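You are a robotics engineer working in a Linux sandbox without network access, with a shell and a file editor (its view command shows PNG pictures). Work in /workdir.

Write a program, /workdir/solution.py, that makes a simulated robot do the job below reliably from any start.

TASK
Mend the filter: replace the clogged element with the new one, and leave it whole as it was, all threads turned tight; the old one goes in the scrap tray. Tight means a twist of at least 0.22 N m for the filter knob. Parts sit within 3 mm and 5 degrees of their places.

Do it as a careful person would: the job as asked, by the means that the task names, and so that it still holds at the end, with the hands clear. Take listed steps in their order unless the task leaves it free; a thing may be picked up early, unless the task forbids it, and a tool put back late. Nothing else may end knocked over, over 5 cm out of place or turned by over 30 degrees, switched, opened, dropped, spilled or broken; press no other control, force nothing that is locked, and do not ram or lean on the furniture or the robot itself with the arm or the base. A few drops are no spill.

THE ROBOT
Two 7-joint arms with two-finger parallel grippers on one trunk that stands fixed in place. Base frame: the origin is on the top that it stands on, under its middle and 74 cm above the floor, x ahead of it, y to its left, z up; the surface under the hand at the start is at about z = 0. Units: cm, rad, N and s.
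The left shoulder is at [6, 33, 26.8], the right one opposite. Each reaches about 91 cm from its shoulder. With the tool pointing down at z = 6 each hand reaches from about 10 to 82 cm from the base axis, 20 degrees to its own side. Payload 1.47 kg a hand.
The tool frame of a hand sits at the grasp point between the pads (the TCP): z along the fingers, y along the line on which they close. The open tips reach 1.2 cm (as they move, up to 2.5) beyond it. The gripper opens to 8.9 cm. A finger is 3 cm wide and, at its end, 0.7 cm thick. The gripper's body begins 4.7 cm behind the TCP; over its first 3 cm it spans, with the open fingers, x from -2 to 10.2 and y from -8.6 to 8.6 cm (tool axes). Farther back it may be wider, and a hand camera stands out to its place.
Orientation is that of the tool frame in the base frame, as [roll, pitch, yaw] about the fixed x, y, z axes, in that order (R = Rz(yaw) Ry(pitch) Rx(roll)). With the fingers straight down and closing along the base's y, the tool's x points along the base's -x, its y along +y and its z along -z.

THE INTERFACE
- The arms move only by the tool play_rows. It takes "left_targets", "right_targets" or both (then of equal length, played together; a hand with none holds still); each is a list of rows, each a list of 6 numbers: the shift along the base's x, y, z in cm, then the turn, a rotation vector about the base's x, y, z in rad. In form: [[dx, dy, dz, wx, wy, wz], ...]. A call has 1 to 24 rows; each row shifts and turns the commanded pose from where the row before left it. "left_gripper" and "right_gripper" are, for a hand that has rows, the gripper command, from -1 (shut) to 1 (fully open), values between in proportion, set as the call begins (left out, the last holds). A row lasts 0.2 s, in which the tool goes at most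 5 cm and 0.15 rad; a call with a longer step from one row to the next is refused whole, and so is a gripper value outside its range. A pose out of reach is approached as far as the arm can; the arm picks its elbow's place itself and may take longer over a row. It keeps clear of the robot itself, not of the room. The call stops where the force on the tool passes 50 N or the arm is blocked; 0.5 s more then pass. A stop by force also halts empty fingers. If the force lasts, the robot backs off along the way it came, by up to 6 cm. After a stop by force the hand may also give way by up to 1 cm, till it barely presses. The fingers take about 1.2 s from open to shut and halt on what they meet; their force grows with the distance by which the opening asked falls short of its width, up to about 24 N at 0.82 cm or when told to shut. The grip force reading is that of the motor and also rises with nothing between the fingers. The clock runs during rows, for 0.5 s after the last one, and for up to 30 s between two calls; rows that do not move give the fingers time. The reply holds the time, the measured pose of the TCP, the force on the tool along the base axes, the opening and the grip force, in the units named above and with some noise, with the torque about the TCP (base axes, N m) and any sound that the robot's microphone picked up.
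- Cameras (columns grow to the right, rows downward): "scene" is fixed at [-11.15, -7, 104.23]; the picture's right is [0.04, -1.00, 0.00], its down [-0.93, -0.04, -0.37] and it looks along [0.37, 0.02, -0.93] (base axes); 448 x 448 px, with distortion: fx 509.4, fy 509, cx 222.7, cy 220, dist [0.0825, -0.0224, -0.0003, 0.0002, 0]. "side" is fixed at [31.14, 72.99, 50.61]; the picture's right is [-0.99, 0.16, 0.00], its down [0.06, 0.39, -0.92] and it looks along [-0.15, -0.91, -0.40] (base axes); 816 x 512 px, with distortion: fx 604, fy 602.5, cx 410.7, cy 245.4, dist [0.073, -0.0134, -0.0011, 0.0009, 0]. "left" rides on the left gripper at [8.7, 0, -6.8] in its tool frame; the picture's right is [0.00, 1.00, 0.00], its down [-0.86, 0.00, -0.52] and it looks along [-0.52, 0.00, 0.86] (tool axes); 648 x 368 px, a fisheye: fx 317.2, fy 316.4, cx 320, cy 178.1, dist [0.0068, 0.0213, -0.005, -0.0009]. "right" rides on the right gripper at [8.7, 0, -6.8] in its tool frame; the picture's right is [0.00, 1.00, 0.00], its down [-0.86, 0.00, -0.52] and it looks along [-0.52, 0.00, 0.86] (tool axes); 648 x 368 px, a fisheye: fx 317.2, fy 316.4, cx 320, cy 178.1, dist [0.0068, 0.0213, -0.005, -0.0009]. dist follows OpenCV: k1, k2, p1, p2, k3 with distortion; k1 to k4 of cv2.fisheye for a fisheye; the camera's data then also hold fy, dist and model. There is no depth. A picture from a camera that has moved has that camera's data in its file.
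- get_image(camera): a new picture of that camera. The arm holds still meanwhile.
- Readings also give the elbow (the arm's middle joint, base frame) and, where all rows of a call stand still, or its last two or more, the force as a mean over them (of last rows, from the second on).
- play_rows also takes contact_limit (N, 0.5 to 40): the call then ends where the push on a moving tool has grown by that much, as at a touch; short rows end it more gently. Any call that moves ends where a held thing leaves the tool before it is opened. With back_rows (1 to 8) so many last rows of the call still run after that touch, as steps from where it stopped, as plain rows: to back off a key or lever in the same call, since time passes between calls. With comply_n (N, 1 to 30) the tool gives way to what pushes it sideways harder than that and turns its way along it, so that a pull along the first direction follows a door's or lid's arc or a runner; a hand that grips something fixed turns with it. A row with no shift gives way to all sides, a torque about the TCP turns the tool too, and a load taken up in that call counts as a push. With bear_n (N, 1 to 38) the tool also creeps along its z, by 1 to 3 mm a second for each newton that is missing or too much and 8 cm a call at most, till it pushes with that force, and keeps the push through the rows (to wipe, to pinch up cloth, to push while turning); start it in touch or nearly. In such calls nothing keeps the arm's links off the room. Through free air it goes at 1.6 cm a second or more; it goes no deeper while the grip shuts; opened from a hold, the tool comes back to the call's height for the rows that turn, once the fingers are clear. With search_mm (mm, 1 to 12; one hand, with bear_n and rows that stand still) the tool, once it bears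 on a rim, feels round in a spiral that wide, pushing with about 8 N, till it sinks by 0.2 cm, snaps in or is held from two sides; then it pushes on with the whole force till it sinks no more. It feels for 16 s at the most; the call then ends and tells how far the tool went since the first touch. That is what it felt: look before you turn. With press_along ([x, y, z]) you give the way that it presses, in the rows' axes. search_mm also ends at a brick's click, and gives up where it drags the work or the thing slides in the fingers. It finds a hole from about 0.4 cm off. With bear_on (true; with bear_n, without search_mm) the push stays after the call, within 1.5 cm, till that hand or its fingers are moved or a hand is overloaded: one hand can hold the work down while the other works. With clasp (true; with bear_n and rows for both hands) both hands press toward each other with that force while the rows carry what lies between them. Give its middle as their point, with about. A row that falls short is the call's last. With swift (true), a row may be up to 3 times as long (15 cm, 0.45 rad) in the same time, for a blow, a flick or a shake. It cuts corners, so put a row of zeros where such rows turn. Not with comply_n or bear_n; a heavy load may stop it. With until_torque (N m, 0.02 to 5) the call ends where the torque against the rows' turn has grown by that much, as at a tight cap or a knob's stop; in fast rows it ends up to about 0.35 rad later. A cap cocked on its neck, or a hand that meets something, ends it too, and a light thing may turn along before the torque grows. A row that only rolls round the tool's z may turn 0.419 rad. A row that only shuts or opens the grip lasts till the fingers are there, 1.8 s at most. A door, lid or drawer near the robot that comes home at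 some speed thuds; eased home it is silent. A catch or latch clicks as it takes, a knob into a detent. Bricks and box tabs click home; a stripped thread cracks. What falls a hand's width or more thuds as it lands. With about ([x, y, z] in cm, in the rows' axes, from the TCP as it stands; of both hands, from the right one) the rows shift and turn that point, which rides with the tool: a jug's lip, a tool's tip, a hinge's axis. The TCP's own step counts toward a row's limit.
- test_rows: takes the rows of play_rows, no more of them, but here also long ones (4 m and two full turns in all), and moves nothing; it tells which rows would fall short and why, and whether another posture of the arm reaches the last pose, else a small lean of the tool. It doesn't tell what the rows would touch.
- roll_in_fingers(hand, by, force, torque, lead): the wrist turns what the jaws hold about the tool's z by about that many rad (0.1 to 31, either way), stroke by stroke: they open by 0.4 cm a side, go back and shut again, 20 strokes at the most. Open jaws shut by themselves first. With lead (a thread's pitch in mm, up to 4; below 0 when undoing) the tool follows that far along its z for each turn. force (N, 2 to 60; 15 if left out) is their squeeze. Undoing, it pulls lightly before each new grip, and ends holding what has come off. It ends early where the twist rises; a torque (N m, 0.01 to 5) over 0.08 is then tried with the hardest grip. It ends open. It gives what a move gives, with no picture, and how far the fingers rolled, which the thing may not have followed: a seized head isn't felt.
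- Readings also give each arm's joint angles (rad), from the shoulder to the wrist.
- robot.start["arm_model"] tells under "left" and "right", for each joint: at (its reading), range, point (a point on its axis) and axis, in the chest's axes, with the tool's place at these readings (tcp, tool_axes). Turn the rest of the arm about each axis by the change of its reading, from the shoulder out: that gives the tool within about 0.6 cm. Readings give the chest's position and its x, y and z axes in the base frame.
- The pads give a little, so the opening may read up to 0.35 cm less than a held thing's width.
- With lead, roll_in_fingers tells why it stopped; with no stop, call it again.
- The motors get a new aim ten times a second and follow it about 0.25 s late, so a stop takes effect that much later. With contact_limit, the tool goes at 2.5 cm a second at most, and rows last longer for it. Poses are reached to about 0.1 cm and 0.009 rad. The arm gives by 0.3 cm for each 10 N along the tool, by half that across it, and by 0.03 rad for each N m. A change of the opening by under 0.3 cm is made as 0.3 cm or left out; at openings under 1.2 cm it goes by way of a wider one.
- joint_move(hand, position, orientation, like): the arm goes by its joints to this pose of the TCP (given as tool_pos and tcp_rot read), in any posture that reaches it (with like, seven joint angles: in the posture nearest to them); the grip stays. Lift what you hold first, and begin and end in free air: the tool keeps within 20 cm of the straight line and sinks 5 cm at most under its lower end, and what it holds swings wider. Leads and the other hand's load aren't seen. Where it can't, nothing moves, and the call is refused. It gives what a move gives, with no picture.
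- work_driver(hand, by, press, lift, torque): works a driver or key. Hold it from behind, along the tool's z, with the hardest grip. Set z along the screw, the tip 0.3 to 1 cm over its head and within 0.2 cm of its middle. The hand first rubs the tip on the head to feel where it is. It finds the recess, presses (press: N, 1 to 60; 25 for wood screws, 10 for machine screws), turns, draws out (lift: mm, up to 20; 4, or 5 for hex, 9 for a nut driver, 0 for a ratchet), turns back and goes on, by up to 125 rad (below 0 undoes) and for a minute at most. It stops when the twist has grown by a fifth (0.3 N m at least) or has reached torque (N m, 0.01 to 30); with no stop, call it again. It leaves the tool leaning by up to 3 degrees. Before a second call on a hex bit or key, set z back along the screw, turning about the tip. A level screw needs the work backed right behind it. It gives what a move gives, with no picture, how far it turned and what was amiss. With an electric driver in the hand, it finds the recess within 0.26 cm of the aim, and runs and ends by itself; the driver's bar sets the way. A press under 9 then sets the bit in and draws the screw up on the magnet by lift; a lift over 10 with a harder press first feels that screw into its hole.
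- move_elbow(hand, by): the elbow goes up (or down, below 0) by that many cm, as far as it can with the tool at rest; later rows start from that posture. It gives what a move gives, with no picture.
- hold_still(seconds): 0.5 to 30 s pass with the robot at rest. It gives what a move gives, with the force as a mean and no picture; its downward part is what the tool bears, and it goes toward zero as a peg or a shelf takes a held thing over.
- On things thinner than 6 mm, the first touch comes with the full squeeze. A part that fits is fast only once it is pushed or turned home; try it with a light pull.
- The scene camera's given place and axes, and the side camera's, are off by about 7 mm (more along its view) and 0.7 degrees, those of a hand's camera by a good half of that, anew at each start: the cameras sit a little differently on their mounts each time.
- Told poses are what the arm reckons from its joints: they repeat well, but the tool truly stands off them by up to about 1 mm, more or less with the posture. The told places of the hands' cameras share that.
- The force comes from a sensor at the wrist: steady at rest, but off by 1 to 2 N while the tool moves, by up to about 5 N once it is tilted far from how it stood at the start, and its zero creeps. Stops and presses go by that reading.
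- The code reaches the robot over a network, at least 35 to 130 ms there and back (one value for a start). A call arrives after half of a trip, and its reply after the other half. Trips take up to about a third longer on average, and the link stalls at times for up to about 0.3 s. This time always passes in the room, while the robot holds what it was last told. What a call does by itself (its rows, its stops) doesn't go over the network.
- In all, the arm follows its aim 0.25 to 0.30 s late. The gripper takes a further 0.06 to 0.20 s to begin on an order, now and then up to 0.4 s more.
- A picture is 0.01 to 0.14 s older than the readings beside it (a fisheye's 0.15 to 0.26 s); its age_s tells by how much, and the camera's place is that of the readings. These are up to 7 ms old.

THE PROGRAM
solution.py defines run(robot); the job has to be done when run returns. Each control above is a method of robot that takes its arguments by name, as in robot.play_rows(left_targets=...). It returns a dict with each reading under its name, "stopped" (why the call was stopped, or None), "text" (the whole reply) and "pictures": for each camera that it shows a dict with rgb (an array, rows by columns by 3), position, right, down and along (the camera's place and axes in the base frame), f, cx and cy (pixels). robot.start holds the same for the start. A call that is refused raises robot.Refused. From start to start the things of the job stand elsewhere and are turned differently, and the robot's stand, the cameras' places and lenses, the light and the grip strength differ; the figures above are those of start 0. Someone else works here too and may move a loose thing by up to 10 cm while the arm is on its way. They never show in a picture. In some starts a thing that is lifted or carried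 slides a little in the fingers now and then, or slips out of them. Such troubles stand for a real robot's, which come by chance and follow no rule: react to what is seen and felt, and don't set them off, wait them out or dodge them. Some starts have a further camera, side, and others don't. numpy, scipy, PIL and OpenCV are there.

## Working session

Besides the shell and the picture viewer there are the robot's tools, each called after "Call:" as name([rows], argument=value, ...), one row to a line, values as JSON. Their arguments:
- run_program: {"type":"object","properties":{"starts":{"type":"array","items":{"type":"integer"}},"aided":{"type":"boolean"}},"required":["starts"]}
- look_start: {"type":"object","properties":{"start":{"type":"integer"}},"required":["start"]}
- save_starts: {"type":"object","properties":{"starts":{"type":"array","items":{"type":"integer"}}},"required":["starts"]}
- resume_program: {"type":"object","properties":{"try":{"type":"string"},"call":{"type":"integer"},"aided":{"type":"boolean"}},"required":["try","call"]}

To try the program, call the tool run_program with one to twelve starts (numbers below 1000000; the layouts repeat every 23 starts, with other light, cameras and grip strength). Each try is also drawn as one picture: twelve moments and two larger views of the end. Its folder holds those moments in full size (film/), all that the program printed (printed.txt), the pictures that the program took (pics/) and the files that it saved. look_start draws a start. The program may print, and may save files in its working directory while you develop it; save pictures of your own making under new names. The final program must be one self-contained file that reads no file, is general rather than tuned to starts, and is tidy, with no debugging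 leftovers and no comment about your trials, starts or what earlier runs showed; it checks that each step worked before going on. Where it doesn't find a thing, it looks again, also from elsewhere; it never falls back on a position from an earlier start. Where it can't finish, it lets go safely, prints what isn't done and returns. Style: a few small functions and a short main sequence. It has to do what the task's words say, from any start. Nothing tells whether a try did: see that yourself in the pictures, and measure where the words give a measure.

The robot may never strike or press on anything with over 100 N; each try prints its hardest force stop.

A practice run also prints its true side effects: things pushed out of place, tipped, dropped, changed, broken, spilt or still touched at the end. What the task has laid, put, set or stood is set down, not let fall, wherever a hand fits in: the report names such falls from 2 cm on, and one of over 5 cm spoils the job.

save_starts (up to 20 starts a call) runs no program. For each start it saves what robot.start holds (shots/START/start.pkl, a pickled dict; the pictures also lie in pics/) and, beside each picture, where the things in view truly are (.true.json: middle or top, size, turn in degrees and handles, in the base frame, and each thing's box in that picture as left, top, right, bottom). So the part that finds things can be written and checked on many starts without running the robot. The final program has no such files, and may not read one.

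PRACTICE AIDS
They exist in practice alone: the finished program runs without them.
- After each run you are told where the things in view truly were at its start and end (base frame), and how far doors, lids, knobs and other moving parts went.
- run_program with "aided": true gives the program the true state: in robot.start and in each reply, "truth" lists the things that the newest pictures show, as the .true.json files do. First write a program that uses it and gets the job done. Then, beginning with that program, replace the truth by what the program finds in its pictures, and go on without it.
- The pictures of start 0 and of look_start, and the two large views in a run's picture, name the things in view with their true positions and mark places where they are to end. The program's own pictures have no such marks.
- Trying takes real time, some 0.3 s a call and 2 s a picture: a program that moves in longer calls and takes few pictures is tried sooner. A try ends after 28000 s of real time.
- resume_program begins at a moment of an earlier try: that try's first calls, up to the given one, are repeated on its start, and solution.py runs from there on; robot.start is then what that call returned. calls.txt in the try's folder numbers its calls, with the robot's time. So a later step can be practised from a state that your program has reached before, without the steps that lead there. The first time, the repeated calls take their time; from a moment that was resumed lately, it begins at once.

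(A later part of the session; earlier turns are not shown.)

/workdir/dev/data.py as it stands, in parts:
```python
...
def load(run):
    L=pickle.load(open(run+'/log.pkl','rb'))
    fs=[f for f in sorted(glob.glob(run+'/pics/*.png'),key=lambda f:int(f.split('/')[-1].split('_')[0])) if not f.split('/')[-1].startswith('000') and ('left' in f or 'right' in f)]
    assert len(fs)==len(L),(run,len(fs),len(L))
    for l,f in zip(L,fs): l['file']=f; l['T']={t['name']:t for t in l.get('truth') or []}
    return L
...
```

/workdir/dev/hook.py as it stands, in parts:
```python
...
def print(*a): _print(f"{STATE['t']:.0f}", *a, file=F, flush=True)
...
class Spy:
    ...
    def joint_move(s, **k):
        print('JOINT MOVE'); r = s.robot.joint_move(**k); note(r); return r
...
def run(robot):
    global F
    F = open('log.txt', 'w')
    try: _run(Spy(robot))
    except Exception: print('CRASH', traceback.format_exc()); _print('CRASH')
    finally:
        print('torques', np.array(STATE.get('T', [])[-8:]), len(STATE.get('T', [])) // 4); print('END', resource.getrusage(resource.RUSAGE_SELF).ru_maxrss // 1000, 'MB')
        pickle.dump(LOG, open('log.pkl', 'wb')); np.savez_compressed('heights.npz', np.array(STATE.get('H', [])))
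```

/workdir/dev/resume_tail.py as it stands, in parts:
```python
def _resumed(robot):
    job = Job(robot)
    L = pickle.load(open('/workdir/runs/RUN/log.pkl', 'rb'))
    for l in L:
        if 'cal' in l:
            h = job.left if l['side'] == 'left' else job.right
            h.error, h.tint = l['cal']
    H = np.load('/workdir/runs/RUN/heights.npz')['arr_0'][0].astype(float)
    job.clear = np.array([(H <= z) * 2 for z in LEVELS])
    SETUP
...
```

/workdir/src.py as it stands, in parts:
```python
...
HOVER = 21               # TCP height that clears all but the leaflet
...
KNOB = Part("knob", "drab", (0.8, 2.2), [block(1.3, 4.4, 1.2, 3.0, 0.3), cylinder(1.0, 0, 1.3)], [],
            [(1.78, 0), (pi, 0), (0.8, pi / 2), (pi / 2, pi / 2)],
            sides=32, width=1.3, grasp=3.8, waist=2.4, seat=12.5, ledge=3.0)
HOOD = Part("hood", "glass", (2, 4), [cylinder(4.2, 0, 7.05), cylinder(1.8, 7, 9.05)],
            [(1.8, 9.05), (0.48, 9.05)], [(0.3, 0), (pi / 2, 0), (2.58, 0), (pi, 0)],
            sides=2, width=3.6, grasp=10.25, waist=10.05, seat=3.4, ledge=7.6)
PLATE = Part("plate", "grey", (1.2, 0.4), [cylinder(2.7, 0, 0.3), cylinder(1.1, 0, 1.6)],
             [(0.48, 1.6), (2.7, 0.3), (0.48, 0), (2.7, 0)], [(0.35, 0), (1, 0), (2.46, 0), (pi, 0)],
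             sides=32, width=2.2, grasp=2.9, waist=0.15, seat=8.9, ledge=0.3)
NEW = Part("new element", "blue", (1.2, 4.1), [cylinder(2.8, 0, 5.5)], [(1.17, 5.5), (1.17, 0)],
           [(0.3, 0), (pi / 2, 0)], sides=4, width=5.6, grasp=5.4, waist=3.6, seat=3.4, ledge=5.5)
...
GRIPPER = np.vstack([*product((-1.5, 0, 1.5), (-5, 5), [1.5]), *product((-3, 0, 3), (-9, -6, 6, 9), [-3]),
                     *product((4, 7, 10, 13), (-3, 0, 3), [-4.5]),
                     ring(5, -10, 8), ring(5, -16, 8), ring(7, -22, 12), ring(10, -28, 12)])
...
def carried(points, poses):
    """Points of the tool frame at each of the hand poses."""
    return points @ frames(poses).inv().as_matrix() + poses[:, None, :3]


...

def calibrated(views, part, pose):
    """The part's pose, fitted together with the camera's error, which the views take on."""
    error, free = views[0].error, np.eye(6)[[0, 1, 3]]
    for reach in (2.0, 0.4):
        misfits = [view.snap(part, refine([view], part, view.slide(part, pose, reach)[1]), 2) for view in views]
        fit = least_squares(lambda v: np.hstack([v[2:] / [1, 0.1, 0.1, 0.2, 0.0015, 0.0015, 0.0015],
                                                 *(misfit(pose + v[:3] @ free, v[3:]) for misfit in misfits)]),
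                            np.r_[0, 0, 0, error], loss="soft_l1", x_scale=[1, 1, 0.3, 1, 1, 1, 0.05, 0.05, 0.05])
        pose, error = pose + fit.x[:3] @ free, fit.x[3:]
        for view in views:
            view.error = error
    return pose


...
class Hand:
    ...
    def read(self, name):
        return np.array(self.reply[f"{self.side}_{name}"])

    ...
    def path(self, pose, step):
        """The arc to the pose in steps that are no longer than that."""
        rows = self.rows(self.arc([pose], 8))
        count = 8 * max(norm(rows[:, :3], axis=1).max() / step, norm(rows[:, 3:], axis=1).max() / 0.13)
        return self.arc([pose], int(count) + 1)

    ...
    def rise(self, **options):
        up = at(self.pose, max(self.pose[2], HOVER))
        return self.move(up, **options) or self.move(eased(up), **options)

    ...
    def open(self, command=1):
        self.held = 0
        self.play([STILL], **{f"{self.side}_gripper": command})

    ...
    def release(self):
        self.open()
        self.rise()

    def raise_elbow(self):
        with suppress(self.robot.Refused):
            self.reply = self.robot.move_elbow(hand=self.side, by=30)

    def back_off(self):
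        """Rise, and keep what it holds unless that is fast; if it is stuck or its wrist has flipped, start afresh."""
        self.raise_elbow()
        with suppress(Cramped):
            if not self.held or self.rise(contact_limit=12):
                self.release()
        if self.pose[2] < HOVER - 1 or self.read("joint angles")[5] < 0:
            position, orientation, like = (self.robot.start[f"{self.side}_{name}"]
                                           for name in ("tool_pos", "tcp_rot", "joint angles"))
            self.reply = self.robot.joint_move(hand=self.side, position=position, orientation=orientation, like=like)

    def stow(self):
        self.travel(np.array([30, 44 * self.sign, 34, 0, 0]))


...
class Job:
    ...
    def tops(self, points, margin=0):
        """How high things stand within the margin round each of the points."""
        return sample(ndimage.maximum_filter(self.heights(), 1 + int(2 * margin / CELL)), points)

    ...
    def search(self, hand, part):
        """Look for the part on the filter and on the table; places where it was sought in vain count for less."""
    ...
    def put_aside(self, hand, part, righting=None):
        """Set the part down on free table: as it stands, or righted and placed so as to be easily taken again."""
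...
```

```bash
cd /workdir && python - <<'E'
s=open('src.py').read()
old=s[s.index("    def back_off("):s.index("    def stow(")]
new='''    def unwind(self):
        """Go by joints to the posture in which it began."""
        position, orientation, like = (self.robot.start[f"{self.side}_{name}"]
                                       for name in ("tool_pos", "tcp_rot", "joint angles"))
        with suppress(self.robot.Refused):
            self.reply = self.robot.joint_move(hand=self.side, position=position, orientation=orientation, like=like)

    def back_off(self):
        """Rise, keeping what it holds unless that is fast; unwind if the arm is stuck or its wrist has flipped."""
        self.raise_elbow()
        with suppress(Cramped):
            if not self.held or self.rise(contact_limit=12):
                self.release()
        if self.pose[2] < HOVER - 1 or self.read("joint angles")[5] < 0:
            self.unwind()

'''
s=s.replace(old,new)
open('src.py','w').write(s)
E
cat > /tmp/chk.py <<'E'
import sys,re,pickle,numpy as np
sys.path.insert(0,'/workdir')
import src as S
from src import *
np.set_printoptions(suppress=True,precision=2,linewidth=200)
import glob
class H(Hand):
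    def __init__(s): s.shoulder=np.array([6,33.]); s.sign=1
    def reaches(s,p): return True
    pose=None
for f in sorted(glob.glob('runs/048_*/log.txt')):
    lines=[l for l in open(f) if ' choose ' in l]
    Hs=np.load(f.replace('log.txt','heights.npz'))['arr_0']
    axis=np.array(re.search(r'\[([^\]]*)\]',[l for l in open(f) if 'calibrate' in l][0]).group(1).split(),float)[:2]
    for i,l in enumerate(lines):
        p=np.array(re.search(r'\[([^\]]*)\]',l).group(1).split(),float)
        if p[4]<-0.6:
            j=Job.__new__(Job); j.heights=lambda h=Hs[i].astype(float): h; j.axis=axis; j.tried=[]
            h=H(); h.pose=p
            def depth(p):
                pts=carried(GRIPPER,p[None]); return [round(float((j.tops(pts,m)-pts[...,2]).clip(0,2).sum()),1) for m in (0,1,2.5)]
            got=[]
            j.set_down=lambda hand,pose: got.append(pose)
            part={2.9:PLATE,3.8:KNOB,5.4:NEW,10.25:HOOD}[p[2]]
            j.put_aside(h,part,(0,p[4]))
            print(f[5:16],l.split()[0],part.name[:5],p,depth(p),'->',got[0],depth(got[0]))
E
python /tmp/chk.py | head -70
```

```text
048_start0/ 463 hood [30.   30.   10.25  1.57 -1.05] [0.0, 0.0, 0.0] -> [30.   30.   10.25  4.71 -1.05] [0.0, 0.0, 0.0]
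048_start0/ 550 hood [30.   32.   10.25  1.57 -1.05] [0.0, 0.0, 0.0] -> [30.   30.   10.25  4.71 -1.05] [0.0, 0.0, 0.0]
048_start0/ 2655 hood [30.   26.   10.25  4.71 -1.05] [0.0, 0.0, 0.0] -> [30.   26.   10.25  4.71 -1.05] [0.0, 0.0, 0.0]
048_start0/ 3226 knob [30.   24.    3.8   4.71 -1.05] [0.0, 0.0, 0.0] -> [30.   24.    3.8   4.71 -1.05] [0.0, 0.0, 0.0]
048_start1/ 513 hood [28.   44.   10.25  1.57 -1.05] [0.0, 0.0, 0.0] -> [28.   44.   10.25  1.57 -1.05] [0.0, 0.0, 0.0]
048_start1/ 634 hood [28.   44.   10.25  1.57 -1.05] [0.0, 0.0, 0.0] -> [28.   44.   10.25  1.57 -1.05] [0.0, 0.0, 0.0]
048_start1/ 867 plate [42.   44.    2.9   4.71 -1.05] [1.2, 1.2, 11.2] -> [40.   40.    2.9   4.71 -1.05] [0.0, 0.0, 8.0]
048_start1/ 1439 plate [32.   28.    2.9   1.57 -1.05] [2.3, 2.6, 8.0] -> [36.   32.    2.9   4.71 -1.05] [0.0, 0.0, 2.9]
048_start1/ 1636 plate [32.   28.    2.9   1.57 -1.05] [2.3, 2.6, 8.0] -> [36.   32.    2.9   4.71 -1.05] [0.0, 0.0, 2.9]
048_start1/ 1802 hood [30.   26.   10.25  4.71 -1.05] [0.0, 0.0, 0.0] -> [30.   26.   10.25  4.71 -1.05] [0.0, 0.0, 0.0]
048_start1/ 2002 hood [30.   26.   10.25  4.71 -1.05] [0.0, 0.0, 0.0] -> [30.   26.   10.25  4.71 -1.05] [0.0, 0.0, 0.0]
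048_start1/ 2370 knob [34.   50.    3.8   1.57 -1.05] [0.0, 0.0, 0.0] -> [34.   50.    3.8   1.57 -1.05] [0.0, 0.0, 0.0]
048_start10 1090 new e [34.   16.    5.4   1.57 -1.05] [0.0, 0.0, 2.0] -> [34.   16.    5.4   4.71 -1.05] [0.0, 0.0, 0.0]
048_start10 1470 plate [36.   20.    2.9   1.57 -1.05] [0.0, 0.0, 9.4] -> [36.   22.    2.9   1.57 -1.05] [0.0, 0.0, 6.3]
048_start10 1664 hood [34.   36.   10.25  1.57 -1.05] [0.0, 0.0, 0.0] -> [34.   36.   10.25  1.57 -1.05] [0.0, 0.0, 0.0]
048_start10 2006 knob [30.   28.    3.8   4.71 -1.05] [0.0, 0.0, 0.0] -> [30.   28.    3.8   4.71 -1.05] [0.0, 0.0, 0.0]
048_start12 315 knob [34.   50.    3.8   1.57 -1.05] [0.3, 0.3, 5.4] -> [36.   50.    3.8   4.71 -1.05] [0.0, 0.0, 0.0]
048_start12 668 hood [36.   46.   10.25  1.57 -1.05] [0.0, 0.0, 0.0] -> [36.   46.   10.25  1.57 -1.05] [0.0, 0.0, 0.0]
048_start12 1078 plate [38.   24.    2.9   1.57 -1.05] [0.0, 2.0, 6.0] -> [38.   26.    2.9   1.57 -1.05] [0.0, 2.0, 4.0]
048_start12 1647 new e [36.   30.    5.4   4.71 -1.05] [0.0, 0.0, 0.0] -> [36.   30.    5.4   4.71 -1.05] [0.0, 0.0, 0.0]
048_start12 2306 hood [36.   26.   10.25  4.71 -1.05] [0.0, 0.0, 0.0] -> [36.   26.   10.25  4.71 -1.05] [0.0, 0.0, 0.0]
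048_start13 340 knob [28.   44.    3.8   1.57 -1.05] [0.0, 0.0, 0.3] -> [28.   44.    3.8   1.57 -1.05] [0.0, 0.0, 0.3]
048_start13 612 hood [30.   34.   10.25  4.71 -1.05] [0.0, 0.0, 0.0] -> [30.   34.   10.25  4.71 -1.05] [0.0, 0.0, 0.0]
048_start13 1465 new e [24.   50.    5.4   1.57 -1.05] [0.0, 0.0, 0.0] -> [24.   50.    5.4   4.71 -1.05] [0.0, 0.0, 0.0]
048_start13 2048 plate [30.   42.    2.9   1.57 -1.05] [5.2, 13.7, 22.8] -> [24.   50.    2.9   4.71 -1.05] [0.0, 0.0, 5.3]
048_start13 2071 plate [24.   50.    2.9   4.71 -1.05] [0.0, 0.0, 5.3] -> [24.   50.    2.9   4.71 -1.05] [0.0, 0.0, 5.3]
048_start13 2303 hood [30.   34.   10.25  4.71 -1.05] [0.0, 0.0, 0.0] -> [30.   34.   10.25  4.71 -1.05] [0.0, 0.0, 0.0]
048_start13 2376 hood [30.   34.   10.25  4.71 -1.05] [0.0, 0.0, 0.0] -> [30.   34.   10.25  4.71 -1.05] [0.0, 0.0, 0.0]
048_start13 2729 knob [28.   44.    3.8   1.57 -1.05] [0.0, 0.0, 0.3] -> [28.   44.    3.8   1.57 -1.05] [0.0, 0.0, 0.3]
048_start14 260 knob [36.   30.    3.8   4.71 -1.05] [0.0, 0.0, 0.2] -> [36.   30.    3.8   4.71 -1.05] [0.0, 0.0, 0.2]
048_start14 1292 new e [34.   38.    5.4   1.57 -1.05] [0.0, 0.0, 2.0] -> [34.   40.    5.4   1.57 -1.05] [0.0, 0.0, 0.0]
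048_start14 1540 new e [34.   40.    5.4   1.57 -1.05] [0.0, 0.0, 0.0] -> [34.   40.    5.4   1.57 -1.05] [0.0, 0.0, 0.0]
048_start14 2184 knob [36.   30.    3.8   4.71 -1.05] [0.0, 0.0, 0.0] -> [36.   30.    3.8   4.71 -1.05] [0.0, 0.0, 0.0]
048_start2/ 329 knob [30.   28.    3.8   4.71 -1.05] [0.0, 0.0, 0.0] -> [30.   20.    3.8   4.71 -1.05] [0.0, 0.0, 0.0]
048_start2/ 561 hood [30.   26.   10.25  4.71 -1.05] [0.0, 0.0, 0.0] -> [30.   20.   10.25  4.71 -1.05] [0.0, 0.0, 0.0]
048_start2/ 830 plate [30.   40.    2.9   1.57 -1.05] [6.7, 6.7, 8.7] -> [30.   32.    2.9   4.71 -1.05] [0.0, 0.0, 0.0]
048_start2/ 1806 hood [30.   32.   10.25  1.57 -1.05] [0.0, 0.0, 0.0] -> [30.   20.   10.25  4.71 -1.05] [0.0, 0.0, 0.0]
048_start2/ 1890 hood [30.   32.   10.25  1.57 -1.05] [0.0, 0.0, 0.0] -> [30.   20.   10.25  4.71 -1.05] [0.0, 0.0, 0.0]
048_start2/ 2184 knob [30.   20.    3.8   4.71 -1.05] [0.0, 0.0, 0.0] -> [30.   20.    3.8   4.71 -1.05] [0.0, 0.0, 0.0]
048_start2/ 2377 knob [30.   20.    3.8   4.71 -1.05] [0.0, 0.0, 0.0] -> [30.   20.    3.8   4.71 -1.05] [0.0, 0.0, 0.0]
048_start3/ 332 knob [30.   48.    3.8   1.57 -1.05] [0.3, 0.3, 2.1] -> [30.   50.    3.8   4.71 -1.05] [0.0, 0.0, 0.0]
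048_start3/ 816 plate [32.   20.    2.9   1.57 -1.05] [1.2, 9.2, 17.2] -> [30.   20.    2.9   4.71 -1.05] [3.1, 3.1, 8.1]
048_start3/ 2278 plate [30.   30.    2.9   4.71 -1.05] [0.5, 1.7, 5.0] -> [30.   26.    2.9   4.71 -1.05] [0.5, 0.5, 2.6]
048_start4/ 249 knob [32.   50.    3.8   4.71 -1.05] [0.0, 0.0, 0.0] -> [32.   50.    3.8   4.71 -1.05] [0.0, 0.0, 0.0]
048_start4/ 393 knob [32.   50.    3.8   4.71 -1.05] [0.0, 0.0, 0.0] -> [32.   50.    3.8   4.71 -1.05] [0.0, 0.0, 0.0]
048_start4/ 457 knob [30.   46.    3.8   4.71 -1.05] [0.0, 0.0, 0.0] -> [32.   50.    3.8   4.71 -1.05] [0.0, 0.0, 0.0]
048_start4/ 3377 hood [28.   44.   10.25  1.57 -1.05] [0.0, 0.0, 2.0] -> [30.   38.   10.25  4.71 -1.05] [0.0, 0.0, 0.0]
048_start4/ 3453 hood [28.   44.   10.25  1.57 -1.05] [0.0, 0.0, 2.0] -> [30.   38.   10.25  4.71 -1.05] [0.0, 0.0, 0.0]
048_start4/ 3567 hood [28.   44.   10.25  1.57 -1.05] [0.0, 0.0, 2.0] -> [30.   38.   10.25  4.71 -1.05] [0.0, 0.0, 0.0]
048_start4/ 3682 hood [28.   44.   10.25  1.57 -1.05] [0.0, 0.0, 2.0] -> [30.   38.   10.25  4.71 -1.05] [0.0, 0.0, 0.0]
048_start4/ 3857 knob [32.   50.    3.8   4.71 -1.05] [0.0, 0.0, 0.0] -> [32.   50.    3.8   4.71 -1.05] [0.0, 0.0, 0.0]
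048_start4/ 3928 knob [28.   46.    3.8   1.57 -1.05] [0.0, 0.0, 4.0] -> [32.   50.    3.8   4.71 -1.05] [0.0, 0.0, 0.0]
048_start4/ 3998 knob [28.   50.    3.8   1.57 -1.05] [0.0, 0.0, 0.3] -> [32.   50.    3.8   4.71 -1.05] [0.0, 0.0, 0.0]
048_start6/ 1088 new e [30.   38.    5.4   4.71 -1.05] [4.0, 4.0, 14.0] -> [30.   38.    5.4   1.57 -1.05] [0.0, 1.5, 13.5]
048_start6/ 1907 knob [32.   50.    3.8   1.57 -1.05] [0.0, 0.0, 0.0] -> [32.   50.    3.8   1.57 -1.05] [0.0, 0.0, 0.0]
048_start7/ 533 hood [30.   24.   10.25  4.71 -1.05] [0.0, 0.0, 0.0] -> [30.   22.   10.25  4.71 -1.05] [0.0, 0.0, 0.0]
048_start7/ 735 hood [28.   22.   10.25  4.71 -1.05] [0.0, 0.0, 0.0] -> [30.   22.   10.25  4.71 -1.05] [0.0, 0.0, 0.0]
048_start7/ 2157 hood [28.   22.   10.25  4.71 -1.05] [0.0, 0.0, 0.0] -> [30.   22.   10.25  4.71 -1.05] [0.0, 0.0, 0.0]
048_start7/ 2416 hood [28.   22.   10.25  4.71 -1.05] [0.0, 0.0, 0.0] -> [30.   22.   10.25  4.71 -1.05] [0.0, 0.0, 0.0]
048_start7/ 2752 knob [30.   48.    3.8   1.57 -1.05] [0.0, 1.9, 2.2] -> [30.   50.    3.8   4.71 -1.05] [0.0, 0.0, 0.0]
048_start8/ 405 hood [30.   34.   10.25  1.57 -1.05] [0.0, 0.0, 0.0] -> [30.   34.   10.25  1.57 -1.05] [0.0, 0.0, 0.0]
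048_start8/ 494 hood [30.   36.   10.25  1.57 -1.05] [0.0, 0.0, 0.0] -> [30.   34.   10.25  1.57 -1.05] [0.0, 0.0, 0.0]
048_start8/ 840 plate [30.   38.    2.9   4.71 -1.05] [0.0, 0.0, 6.0] -> [30.   36.    2.9   4.71 -1.05] [0.0, 0.0, 0.0]
048_start8/ 1780 plate [30.   42.    2.9   1.57 -1.05] [1.3, 3.3, 3.7] -> [30.   36.    2.9   4.71 -1.05] [0.0, 0.0, 0.0]
048_start8/ 1928 plate [30.   42.    2.9   1.57 -1.05] [1.3, 3.3, 3.7] -> [30.   36.    2.9   4.71 -1.05] [0.0, 0.0, 0.0]
048_start8/ 2609 knob [28.   44.    3.8   1.57 -1.05] [0.0, 0.0, 0.0] -> [30.   44.    3.8   1.57 -1.05] [0.0, 0.0, 0.0]
```

```bash
cd /workdir && cp src.py dev/src_v13.py && cp src.py solution.py && awk 'length>122{print FILENAME": "FNR": "length}' solution.py; python -m pyflakes solution.py 2>&1 | head; python -c "import solution" && wc -l solution.py && diff dev/src_v12.py solution.py
```

```text
solution.py: 301: 123
python3.13: No module named pyflakes
904 solution.py
46c46,50
<     """The hand cannot get to where it should."""
---
>     """The hand cannot get to the part."""
> 
> 
> class Cramped(Mishap):
>     """The arm is at its limits."""
432c436
<             raise Mishap("the arm fell short")
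---
>             raise Cramped("the arm fell short")
494a499,505
>     def unwind(self):
>         """Go by joints to the posture in which it began."""
>         position, orientation, like = (self.robot.start[f"{self.side}_{name}"]
>                                        for name in ("tool_pos", "tcp_rot", "joint angles"))
>         with suppress(self.robot.Refused):
>             self.reply = self.robot.joint_move(hand=self.side, position=position, orientation=orientation, like=like)
> 
496c507
<         """Rise; keep what it holds unless that is fast."""
---
>         """Rise, keeping what it holds unless that is fast; unwind if the arm is stuck or its wrist has flipped."""
498,499c509,513
<         if not self.held or self.rise(contact_limit=12):
<             self.release()
---
>         with suppress(Cramped):
>             if not self.held or self.rise(contact_limit=12):
>                 self.release()
>         if self.pose[2] < HOVER - 1 or self.read("joint angles")[5] < 0:
>             self.unwind()
756a771
>             costs += 6 * (lean < -LEAN) * self.awkwardness(hand, poses)
```

Call:
run_program(starts=[85,86,87,88,89,90,91,92,93,94,95,96])

```text
start 85: the program ran to its end; ended at 830 s after 509 calls; force stops 0; side effects: none; picture: runs/051_start85/film.png
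truly, at the start (base frame, cm): new element middle [35.8, 32.1, 2.8], turned 35.0 degrees; hold-down plate middle [27.3, 0.0, 9.7], turned -90.0 degrees; filter hood middle [27.3, 0.0, 7.9], turned -90.0 degrees; filter knob middle [27.3, 0.0, 14.0], turned -90.0 degrees; clogged element middle [27.3, 0.0, 6.2], turned -90.0 degrees; tray top [30.8, -33.0, 0.4], turned -90.0 degrees; leaflet middle [56.6, -6.9, 13.3], turned -89.0 degrees
truly, at the end (base frame, cm): new element middle [27.3, 0.1, 6.2], turned 23.0 degrees; hold-down plate middle [27.3, -0.1, 9.7], turned 95.0 degrees; filter hood middle [27.2, 0.0, 7.9], turned 169.0 degrees; filter knob middle [27.3, 0.0, 13.9], turned 90.0 degrees; clogged element middle [32.6, -33.5, 3.2], turned -146.0 degrees; tray top [30.8, -33.0, 0.4], turned -90.0 degrees; scrap tray middle [30.8, -33.0, 1.8], turned -90.0 degrees; tool box lid middle [60.2, 47.0, 16.7], turned to -0.0 degrees (shut 0.0, open 105.0); tool box middle [60.3, 47.0, 6.2], turned -87.0 degrees
truly, parts that move: tool box lid turns from 0 (shut) to 105 (open) degrees: -0 at the start, -0 to -0 on the way, -0 at the end
The plate: it slipped out of the fingers.
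The hood: it slipped out of the fingers.
The knob bears a twist of 0.43 N m.

start 86: the program ran to its end; ended at 864 s after 506 calls; force stops 0; side effects: none; picture: runs/051_start86/film.png
truly, at the start (base frame, cm): new element middle [34.9, 30.9, 2.8], turned -132.0 degrees; hold-down plate middle [32.3, 10.0, 9.7], turned -90.0 degrees; filter hood middle [32.3, 10.0, 7.9], turned -90.0 degrees; filter knob middle [32.3, 10.0, 14.0], turned -90.0 degrees; clogged element middle [32.3, 10.0, 6.2], turned -90.0 degrees; tray top [35.8, -23.0, 0.4], turned -90.0 degrees; leaflet middle [58.0, 1.6, 13.3], turned -84.0 degrees; scrap tray middle [35.8, -23.0, 1.8], turned -90.0 degrees
truly, at the end (base frame, cm): new element middle [32.3, 10.0, 6.2], turned -166.0 degrees; hold-down plate middle [32.3, 10.1, 9.7], turned -92.0 degrees; filter hood middle [32.4, 10.1, 7.9], turned -165.0 degrees; filter knob middle [32.3, 10.0, 13.9], turned -92.0 degrees; clogged element middle [36.2, -23.0, 3.2], turned -120.0 degrees; tray top [35.8, -23.0, 0.4], turned -90.0 degrees; scrap tray middle [35.8, -23.0, 1.8], turned -90.0 degrees; tool box lid middle [65.2, 57.0, 16.7], turned to -0.0 degrees (shut 0.0, open 105.0)
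truly, parts that move: tool box lid turns from 0 (shut) to 105 (open) degrees: -0 at the start, -0 to -0 on the way, -0 at the end
The hood: it slipped out of the fingers.
The knob bears a twist of 0.46 N m.

start 87: the program ran to its end; ended at 823 s after 508 calls; force stops 0; side effects: none; picture: runs/051_start87/film.png
truly, at the start (base frame, cm): new element middle [20.8, 24.5, 2.8], turned -98.0 degrees; hold-down plate middle [27.3, 10.0, 9.7], turned -90.0 degrees; filter hood middle [27.3, 10.0, 7.9], turned -90.0 degrees; filter knob middle [27.3, 10.0, 14.0], turned -90.0 degrees; clogged element middle [27.3, 10.0, 6.2], turned -90.0 degrees; tray top [30.8, -23.0, 0.4], turned -90.0 degrees; leaflet middle [52.4, 9.4, 13.3], turned -85.0 degrees; tool box lid middle [60.2, 57.0, 16.7], turned to -0.0 degrees (shut 0.0, open 105.0)
truly, at the end (base frame, cm): new element middle [27.3, 10.1, 6.2], turned 26.0 degrees; hold-down plate middle [27.3, 9.9, 9.7], turned -91.0 degrees; filter hood middle [27.3, 10.0, 7.9], turned -170.0 degrees; filter knob middle [27.3, 10.0, 13.9], turned -89.0 degrees; clogged element middle [30.5, -23.5, 3.2], turned -135.0 degrees; tray top [30.8, -23.0, 0.4], turned -90.0 degrees; tool box lid middle [60.2, 57.0, 16.7], turned to -0.0 degrees (shut 0.0, open 105.0); scrap tray middle [30.8, -23.0, 1.8], turned -90.0 degrees; tool box middle [60.3, 57.0, 6.2], turned -87.0 degrees
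truly, parts that move: tool box lid turns from 0 (shut) to 105 (open) degrees: -0 at the start, -0 to -0 on the way, -0 at the end
The hood: it is no longer where it was.
The knob bears a twist of 0.43 N m.

start 88: the program ran to its end; ended at 791 s after 464 calls; force stops 0; side effects: none; picture: runs/051_start88/film.png
truly, at the start (base frame, cm): new element middle [29.0, 15.4, 2.8], turned -141.0 degrees; hold-down plate middle [32.3, -5.0, 9.7], turned -90.0 degrees; filter hood middle [32.3, -5.0, 7.9], turned -90.0 degrees; filter knob middle [32.3, -5.0, 14.0], turned -90.0 degrees; clogged element middle [32.3, -5.0, 6.2], turned -90.0 degrees; tray top [35.8, -38.0, 0.4], turned -90.0 degrees; leaflet middle [57.1, -2.9, 13.3], turned -104.0 degrees; scrap tray middle [35.8, -38.0, 1.8], turned -90.0 degrees
truly, at the end (base frame, cm): new element middle [32.3, -5.0, 6.2], turned -118.0 degrees; hold-down plate middle [32.3, -5.0, 9.7], turned -87.0 degrees; filter hood middle [32.4, -5.0, 7.9], turned -135.0 degrees; filter knob middle [32.3, -5.0, 13.9], turned 94.0 degrees; clogged element middle [36.1, -37.6, 3.2], turned -157.0 degrees; tray top [35.8, -38.0, 0.4], turned -90.0 degrees; scrap tray middle [35.8, -38.0, 1.8], turned -90.0 degrees; tool box lid middle [65.2, 42.0, 16.7], turned to -0.0 degrees (shut 0.0, open 105.0)
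truly, parts that move: tool box lid turns from 0 (shut) to 105 (open) degrees: -0 at the start, -0 to -0 on the way, -0 at the end
The knob bears a twist of 0.43 N m.

start 89: the program ran to its end; ended at 734 s after 442 calls; force stops 0; side effects: none; picture: runs/051_start89/film.png
truly, at the start (base frame, cm): new element middle [27.5, 28.2, 2.8], turned -5.0 degrees; hold-down plate middle [27.3, 0.0, 9.7], turned -90.0 degrees; filter hood middle [27.3, 0.0, 7.9], turned -90.0 degrees; filter knob middle [27.3, 0.0, 14.0], turned -90.0 degrees; clogged element middle [27.3, 0.0, 6.2], turned -90.0 degrees; tray top [30.8, -33.0, 0.4], turned -90.0 degrees; leaflet middle [52.8, -5.5, 13.3], turned -97.0 degrees; scrap tray middle [30.8, -33.0, 1.8], turned -90.0 degrees
truly, at the end (base frame, cm): new element middle [27.3, -0.1, 6.2], turned -118.0 degrees; hold-down plate middle [27.4, 0.0, 9.7], turned -79.0 degrees; filter hood middle [27.3, 0.0, 7.9], turned -80.0 degrees; filter knob middle [27.3, 0.0, 13.9], turned 90.0 degrees; clogged element middle [32.0, -33.0, 3.2], turned -157.0 degrees; tray top [30.8, -33.0, 0.4], turned -90.0 degrees; scrap tray middle [30.8, -33.0, 1.8], turned -90.0 degrees; tool box lid middle [60.2, 47.0, 16.7], turned to -0.0 degrees (shut 0.0, open 105.0); tool box middle [60.3, 47.0, 6.2], turned -87.0 degrees
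truly, parts that move: tool box lid turns from 0 (shut) to 105 (open) degrees: -0 at the start, -0 to -0 on the way, -0 at the end
The knob bears a twist of 0.39 N m.

start 90: the program ran to its end; ended at 862 s after 511 calls; force stops 0; side effects: none; picture: runs/051_start90/film.png
truly, at the start (base frame, cm): new element middle [33.9, 21.7, 2.8], turned 117.0 degrees; hold-down plate middle [27.3, 5.0, 9.7], turned -90.0 degrees; filter hood middle [27.3, 5.0, 7.9], turned -90.0 degrees; filter knob middle [27.3, 5.0, 14.0], turned -90.0 degrees; clogged element middle [27.3, 5.0, 6.2], turned -90.0 degrees; tray top [30.8, -28.0, 0.4], turned -90.0 degrees; scrap tray middle [30.8, -28.0, 1.8], turned -90.0 degrees; leaflet middle [58.6, 2.7, 13.3], turned -92.0 degrees
truly, at the end (base frame, cm): new element middle [27.4, 5.0, 6.2], turned 94.0 degrees; hold-down plate middle [27.2, 5.1, 9.7], turned -34.0 degrees; filter hood middle [27.3, 5.1, 7.9], turned -94.0 degrees; filter knob middle [27.3, 5.0, 13.9], turned 87.0 degrees; clogged element middle [32.0, -28.0, 3.2], turned -134.0 degrees; tray top [30.8, -28.0, 0.4], turned -90.0 degrees; tool box lid middle [60.2, 52.0, 16.7], turned to -0.0 degrees (shut 0.0, open 105.0); scrap tray middle [30.8, -28.0, 1.8], turned -90.0 degrees; tool box middle [60.3, 52.0, 6.2], turned -87.0 degrees
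truly, parts that move: tool box lid turns from 0 (shut) to 105 (open) degrees: -0 at the start, -0 to -0 on the way, -0 at the end
The plate: it is no longer where it was.
The knob bears a twist of 0.42 N m.

start 91: the program ran to its end; ended at 929 s after 567 calls; force stops 0; side effects: none; picture: runs/051_start91/film.png
truly, at the start (base frame, cm): new element middle [41.5, 19.5, 2.8], turned -10.0 degrees; hold-down plate middle [32.3, -5.0, 9.7], turned -90.0 degrees; filter hood middle [32.3, -5.0, 7.9], turned -90.0 degrees; filter knob middle [32.3, -5.0, 14.0], turned -90.0 degrees; clogged element middle [32.3, -5.0, 6.2], turned -90.0 degrees; tray top [35.8, -38.0, 0.4], turned -90.0 degrees; leaflet middle [56.3, -13.4, 13.3], turned -87.0 degrees; scrap tray middle [35.8, -38.0, 1.8], turned -90.0 degrees
truly, at the end (base frame, cm): new element middle [32.3, -5.0, 6.2], turned 45.0 degrees; hold-down plate middle [32.2, -5.0, 9.7], turned -80.0 degrees; filter hood middle [32.3, -5.1, 7.9], turned -101.0 degrees; filter knob middle [32.3, -5.0, 13.9], turned 88.0 degrees; clogged element middle [35.0, -38.0, 3.2], turned -146.0 degrees; tray top [35.8, -38.0, 0.4], turned -90.0 degrees; scrap tray middle [35.8, -38.0, 1.8], turned -90.0 degrees; tool box lid middle [65.2, 42.0, 16.7], turned to -0.0 degrees (shut 0.0, open 105.0)
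truly, parts that move: tool box lid turns from 0 (shut) to 105 (open) degrees: -0 at the start, -0 to -0 on the way, -0 at the end
The new element: it slipped out of the fingers.
The new element: it is no longer where it was.
The new element: it slipped out of the fingers.
The knob bears a twist of 0.41 N m.

start 92: the program ran to its end; ended at 816 s after 479 calls; force stops 0; side effects: none; picture: runs/051_start92/film.png
truly, at the start (base frame, cm): new element middle [18.7, 21.7, 2.8], turned -18.0 degrees; hold-down plate middle [22.3, 0.0, 9.7], turned -90.0 degrees; filter hood middle [22.3, 0.0, 7.9], turned -90.0 degrees; filter knob middle [22.3, 0.0, 14.0], turned -90.0 degrees; clogged element middle [22.3, 0.0, 6.2], turned -90.0 degrees; tray top [25.8, -33.0, 0.4], turned -90.0 degrees; leaflet middle [50.8, -4.7, 13.3], turned -87.0 degrees; scrap tray middle [25.8, -33.0, 1.8], turned -90.0 degrees
truly, at the end (base frame, cm): new element middle [22.3, 0.1, 6.2], turned 83.0 degrees; hold-down plate middle [22.4, 0.0, 9.7], turned 157.0 degrees; filter hood middle [22.3, 0.1, 7.9], turned -90.0 degrees; filter knob middle [22.3, 0.0, 13.9], turned 88.0 degrees; clogged element middle [27.5, -33.0, 3.2], turned -157.0 degrees; tray top [25.8, -33.0, 0.4], turned -90.0 degrees; tool box lid middle [55.2, 47.0, 16.7], turned to -0.0 degrees (shut 0.0, open 105.0); scrap tray middle [25.8, -33.0, 1.8], turned -90.0 degrees; tool box middle [55.3, 47.0, 6.2], turned -87.0 degrees
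truly, parts that move: tool box lid turns from 0 (shut) to 105 (open) degrees: -0 at the start, -0 to -0 on the way, -0 at the end
The plate: it is no longer where it was.
The knob bears a twist of 0.38 N m.

start 93: the program ran to its end; ended at 777 s after 462 calls; force stops 0; side effects: none; picture: runs/051_start93/film.png
truly, at the start (base frame, cm): new element middle [31.2, 32.9, 2.8], turned -50.0 degrees; hold-down plate middle [32.3, 5.0, 9.7], turned -90.0 degrees; filter hood middle [32.3, 5.0, 7.9], turned -90.0 degrees; filter knob middle [32.3, 5.0, 14.0], turned -90.0 degrees; clogged element middle [32.3, 5.0, 6.2], turned -90.0 degrees; tray top [35.8, -28.0, 0.4], turned -90.0 degrees; leaflet middle [55.3, 3.7, 13.3], turned -94.0 degrees; scrap tray middle [35.8, -28.0, 1.8], turned -90.0 degrees
truly, at the end (base frame, cm): new element middle [32.3, 5.0, 6.2], turned -17.0 degrees; hold-down plate middle [32.3, 4.9, 9.7], turned -79.0 degrees; filter hood middle [32.2, 4.9, 7.9], turned -84.0 degrees; filter knob middle [32.3, 5.0, 13.9], turned -104.0 degrees; clogged element middle [34.9, -28.4, 3.2], turned -134.0 degrees; tray top [35.8, -28.0, 0.4], turned -90.0 degrees; scrap tray middle [35.8, -28.0, 1.8], turned -90.0 degrees; tool box lid middle [65.2, 52.0, 16.7], turned to -0.0 degrees (shut 0.0, open 105.0)
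truly, parts that move: tool box lid turns from 0 (shut) to 105 (open) degrees: -0 at the start, -0 to -0 on the way, -0 at the end
The knob bears a twist of 0.49 N m.

start 94: the program ran to its end; ended at 754 s after 439 calls; force stops 0; side effects: none; picture: runs/051_start94/film.png
truly, at the start (base frame, cm): new element middle [35.8, -0.8, 2.8], turned 97.0 degrees; hold-down plate middle [22.3, -5.0, 9.7], turned -90.0 degrees; filter hood middle [22.3, -5.0, 7.9], turned -90.0 degrees; filter knob middle [22.3, -5.0, 14.0], turned -90.0 degrees; clogged element middle [22.3, -5.0, 6.2], turned -90.0 degrees; tray top [25.8, -38.0, 0.4], turned -90.0 degrees; leaflet middle [53.9, -7.1, 13.3], turned -96.0 degrees; scrap tray middle [25.8, -38.0, 1.8], turned -90.0 degrees
truly, at the end (base frame, cm): new element middle [22.3, -5.0, 6.2], turned -128.0 degrees; hold-down plate middle [22.2, -5.1, 9.7], turned -90.0 degrees; filter hood middle [22.3, -5.1, 7.9], turned -90.0 degrees; filter knob middle [22.3, -5.0, 13.9], turned 88.0 degrees; clogged element middle [28.1, -38.0, 3.2], turned -157.0 degrees; tray top [25.8, -38.0, 0.4], turned -90.0 degrees; tool box lid middle [55.2, 42.0, 16.7], turned to -0.0 degrees (shut 0.0, open 105.0); scrap tray middle [25.8, -38.0, 1.8], turned -90.0 degrees; tool box middle [55.3, 42.0, 6.2], turned -87.0 degrees
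truly, parts that move: tool box lid turns from 0 (shut) to 105 (open) degrees: -0 at the start, -0 to -0 on the way, -0 at the end
The knob bears a twist of 0.43 N m.

start 95: the program ran to its end; ended at 945 s after 585 calls; force stops 0; side effects: none; picture: runs/051_start95/film.png
truly, at the start (base frame, cm): new element middle [24.4, 31.2, 2.8], turned -164.0 degrees; hold-down plate middle [22.3, 5.0, 9.7], turned -90.0 degrees; filter hood middle [22.3, 5.0, 7.9], turned -90.0 degrees; filter knob middle [22.3, 5.0, 14.0], turned -90.0 degrees; clogged element middle [22.3, 5.0, 6.2], turned -90.0 degrees; tray top [25.8, -28.0, 0.4], turned -90.0 degrees; leaflet middle [50.8, 8.1, 13.3], turned -94.0 degrees; tool box lid middle [55.2, 52.0, 16.7], turned to -0.0 degrees (shut 0.0, open 105.0)
truly, at the end (base frame, cm): new element middle [22.3, 5.0, 6.2], turned -152.0 degrees; hold-down plate middle [22.3, 5.1, 9.7], turned -78.0 degrees; filter hood middle [22.4, 5.1, 7.9], turned 68.0 degrees; filter knob middle [22.3, 5.0, 13.9], turned 91.0 degrees; clogged element middle [26.9, -28.0, 3.2], turned -146.0 degrees; tray top [25.8, -28.0, 0.4], turned -90.0 degrees; tool box lid middle [55.2, 52.0, 16.7], turned to -0.0 degrees (shut 0.0, open 105.0); scrap tray middle [25.8, -28.0, 1.8], turned -90.0 degrees; tool box middle [55.3, 52.0, 6.2], turned -87.0 degrees
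truly, parts that move: tool box lid turns from 0 (shut) to 105 (open) degrees: -0 at the start, -0 to -0 on the way, -0 at the end
The hood: it is no longer where it was.
The knob bears a twist of 0.41 N m.

start 96: the program ran to its end; ended at 1067 s after 629 calls; force stops 0; side effects: none; picture: runs/051_start96/film.png
truly, at the start (base frame, cm): new element middle [10.3, 22.1, 2.8], turned 82.0 degrees; hold-down plate middle [27.3, 10.0, 9.7], turned -90.0 degrees; filter hood middle [27.3, 10.0, 7.9], turned -90.0 degrees; filter knob middle [27.3, 10.0, 14.0], turned -90.0 degrees; clogged element middle [27.3, 10.0, 6.2], turned -90.0 degrees; tray top [30.8, -23.0, 0.4], turned -90.0 degrees; leaflet middle [46.8, 11.5, 13.3], turned -91.0 degrees; scrap tray middle [30.8, -23.0, 1.8], turned -90.0 degrees
truly, at the end (base frame, cm): new element middle [27.3, 10.0, 6.2], turned 72.0 degrees; hold-down plate middle [27.3, 10.1, 9.7], turned -102.0 degrees; filter hood middle [27.4, 9.9, 7.9], turned -90.0 degrees; filter knob middle [27.3, 10.0, 13.9], turned 92.0 degrees; clogged element middle [30.9, -23.0, 3.2], turned -146.0 degrees; tray top [30.8, -23.0, 0.4], turned -90.0 degrees; tool box lid middle [60.2, 57.0, 16.7], turned to -0.0 degrees (shut 0.0, open 105.0); scrap tray middle [30.8, -23.0, 1.8], turned -90.0 degrees; tool box middle [60.3, 57.0, 6.2], turned -87.0 degrees; leaflet middle [46.8, 11.5, 13.3], turned -91.0 degrees
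truly, parts that move: tool box lid turns from 0 (shut) to 105 (open) degrees: -0 at the start, -0 to -0 on the way, -0 at the end
The knob: it slipped out of the fingers.
The knob: something is in the way.
The knob bears a twist of 0.50 N m.
```

View /workdir/runs/051_start96/film.png

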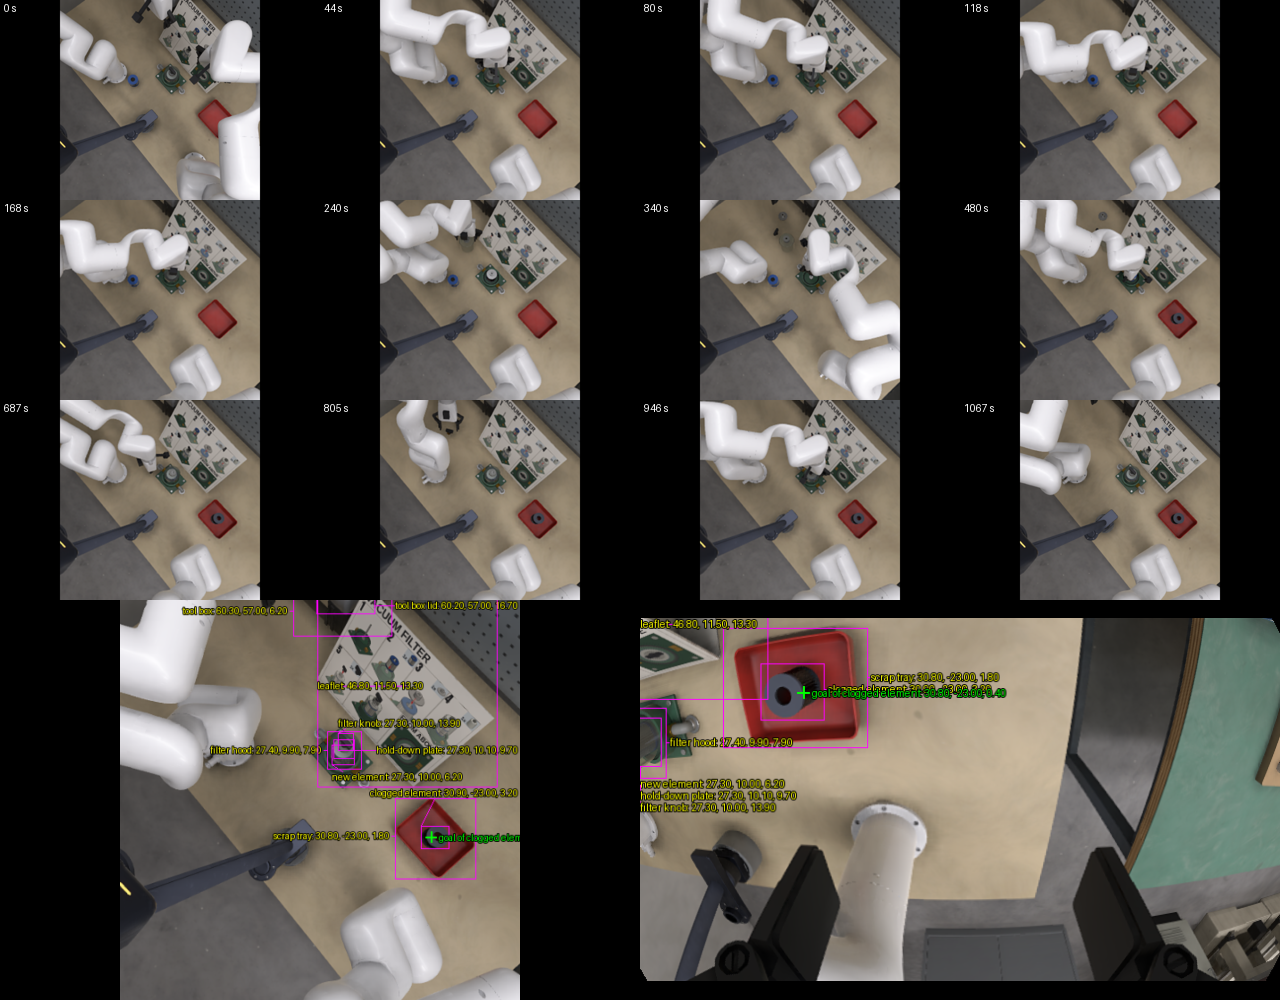

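```bash
cd /workdir && ls runs/051_start87 runs/051_start87/film; ls runs/051_start87/pics | grep png | tr '\n' ' '; python - <<'E'
from PIL import Image
import glob
ims=[]
for s in range(85,97):
    f=sorted(glob.glob(f'runs/051_start{s}/film/*'))
    print(s,len(f),f[-1])
E
```

```text
runs/051_start87:
calls.txt
film
film.png
pics
printed.txt
solution.py

runs/051_start87/film:
00_0s.png
01_44s.png
02_66s.png
03_105s.png
04_149s.png
05_190s.png
06_269s.png
07_342s.png
08_477s.png
09_655s.png
10_728s.png
11_823s.png
000_left.png 000_right.png 000_scene.png 000_side.png 008_left.png 011_left.png 015_left.png 018_left.png 022_left.png 025_left.png 028_left.png 031_left.png 037_left.png 040_left.png 191_right.png 194_right.png 197_right.png 201_right.png 204_right.png 207_right.png 209_right.png 211_right.png 215_right.png 220_right.png 223_right.png 241_right.png 245_left.png 248_left.png 251_left.png 255_left.png 258_left.png 261_left.png 280_left.png 284_left.png 303_left.png 306_left.png 309_left.png 312_left.png 316_left.png 319_left.png 322_left.png 324_left.png 349_left.png 351_left.png 373_left.png 375_left.png 382_left.png 385_left.png 388_left.png 392_left.png 395_left.png 398_left.png 401_left.png 403_left.png 427_left.png 429_left.png 85 12 runs/051_start85/film/11_830s.png
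86 12 runs/051_start86/film/11_864s.png
87 12 runs/051_start87/film/11_823s.png
88 12 runs/051_start88/film/11_791s.png
89 12 runs/051_start89/film/11_734s.png
90 12 runs/051_start90/film/11_862s.png
91 12 runs/051_start91/film/11_929s.png
92 12 runs/051_start92/film/11_816s.png
93 12 runs/051_start93/film/11_777s.png
94 12 runs/051_start94/film/11_754s.png
95 12 runs/051_start95/film/11_945s.png
96 12 runs/051_start96/film/11_1067s.png
```

```bash
cd /workdir && python - <<'E'
from PIL import Image, ImageDraw
import glob
W=320
sheet=Image.new('RGB',(4*W,3*W))
for i,s in enumerate(range(85,97)):
    im=Image.open(sorted(glob.glob(f'runs/051_start{s}/film/*'))[-1]).convert('RGB').resize((W,W))
    ImageDraw.Draw(im).text((4,4),str(s),fill='yellow')
    sheet.paste(im,(i%4*W,i//4*W))
sheet.save('v/ends.png')
E
for s in 87 90 92 95; do echo $s; ls runs/051_start$s/pics | grep "png" | awk -F_ '$1>240' | tr '\n' ' '; echo; done
```

```text
87
241_right.png 245_left.png 248_left.png 251_left.png 255_left.png 258_left.png 261_left.png 280_left.png 284_left.png 303_left.png 306_left.png 309_left.png 312_left.png 316_left.png 319_left.png 322_left.png 324_left.png 349_left.png 351_left.png 373_left.png 375_left.png 382_left.png 385_left.png 388_left.png 392_left.png 395_left.png 398_left.png 401_left.png 403_left.png 427_left.png 429_left.png 
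90
248_right.png 252_left.png 255_left.png 258_left.png 262_left.png 265_left.png 268_left.png 271_left.png 273_left.png 296_left.png 299_left.png 306_left.png 309_left.png 312_left.png 315_left.png 318_left.png 322_left.png 325_left.png 327_left.png 348_left.png 350_left.png 391_left.png 394_left.png 416_left.png 418_left.png 
92
251_right.png 256_left.png 259_left.png 262_left.png 265_left.png 268_left.png 271_left.png 281_left.png 283_left.png 306_left.png 309_left.png 317_left.png 320_left.png 323_left.png 326_left.png 329_left.png 332_left.png 336_left.png 338_left.png 359_left.png 363_left.png 385_left.png 388_left.png 
95
247_right.png 251_left.png 254_left.png 257_left.png 261_left.png 264_left.png 267_left.png 297_left.png 301_left.png 321_left.png 324_left.png 327_left.png 330_left.png 333_left.png 337_left.png 341_left.png 343_left.png 366_left.png 369_left.png 390_left.png 392_left.png 399_left.png 402_left.png 405_left.png 408_left.png 411_left.png 415_left.png 447_left.png 450_left.png 468_left.png 471_left.png 474_left.png 477_left.png 480_left.png 483_left.png 487_left.png 489_left.png 512_left.png 514_left.png 
```

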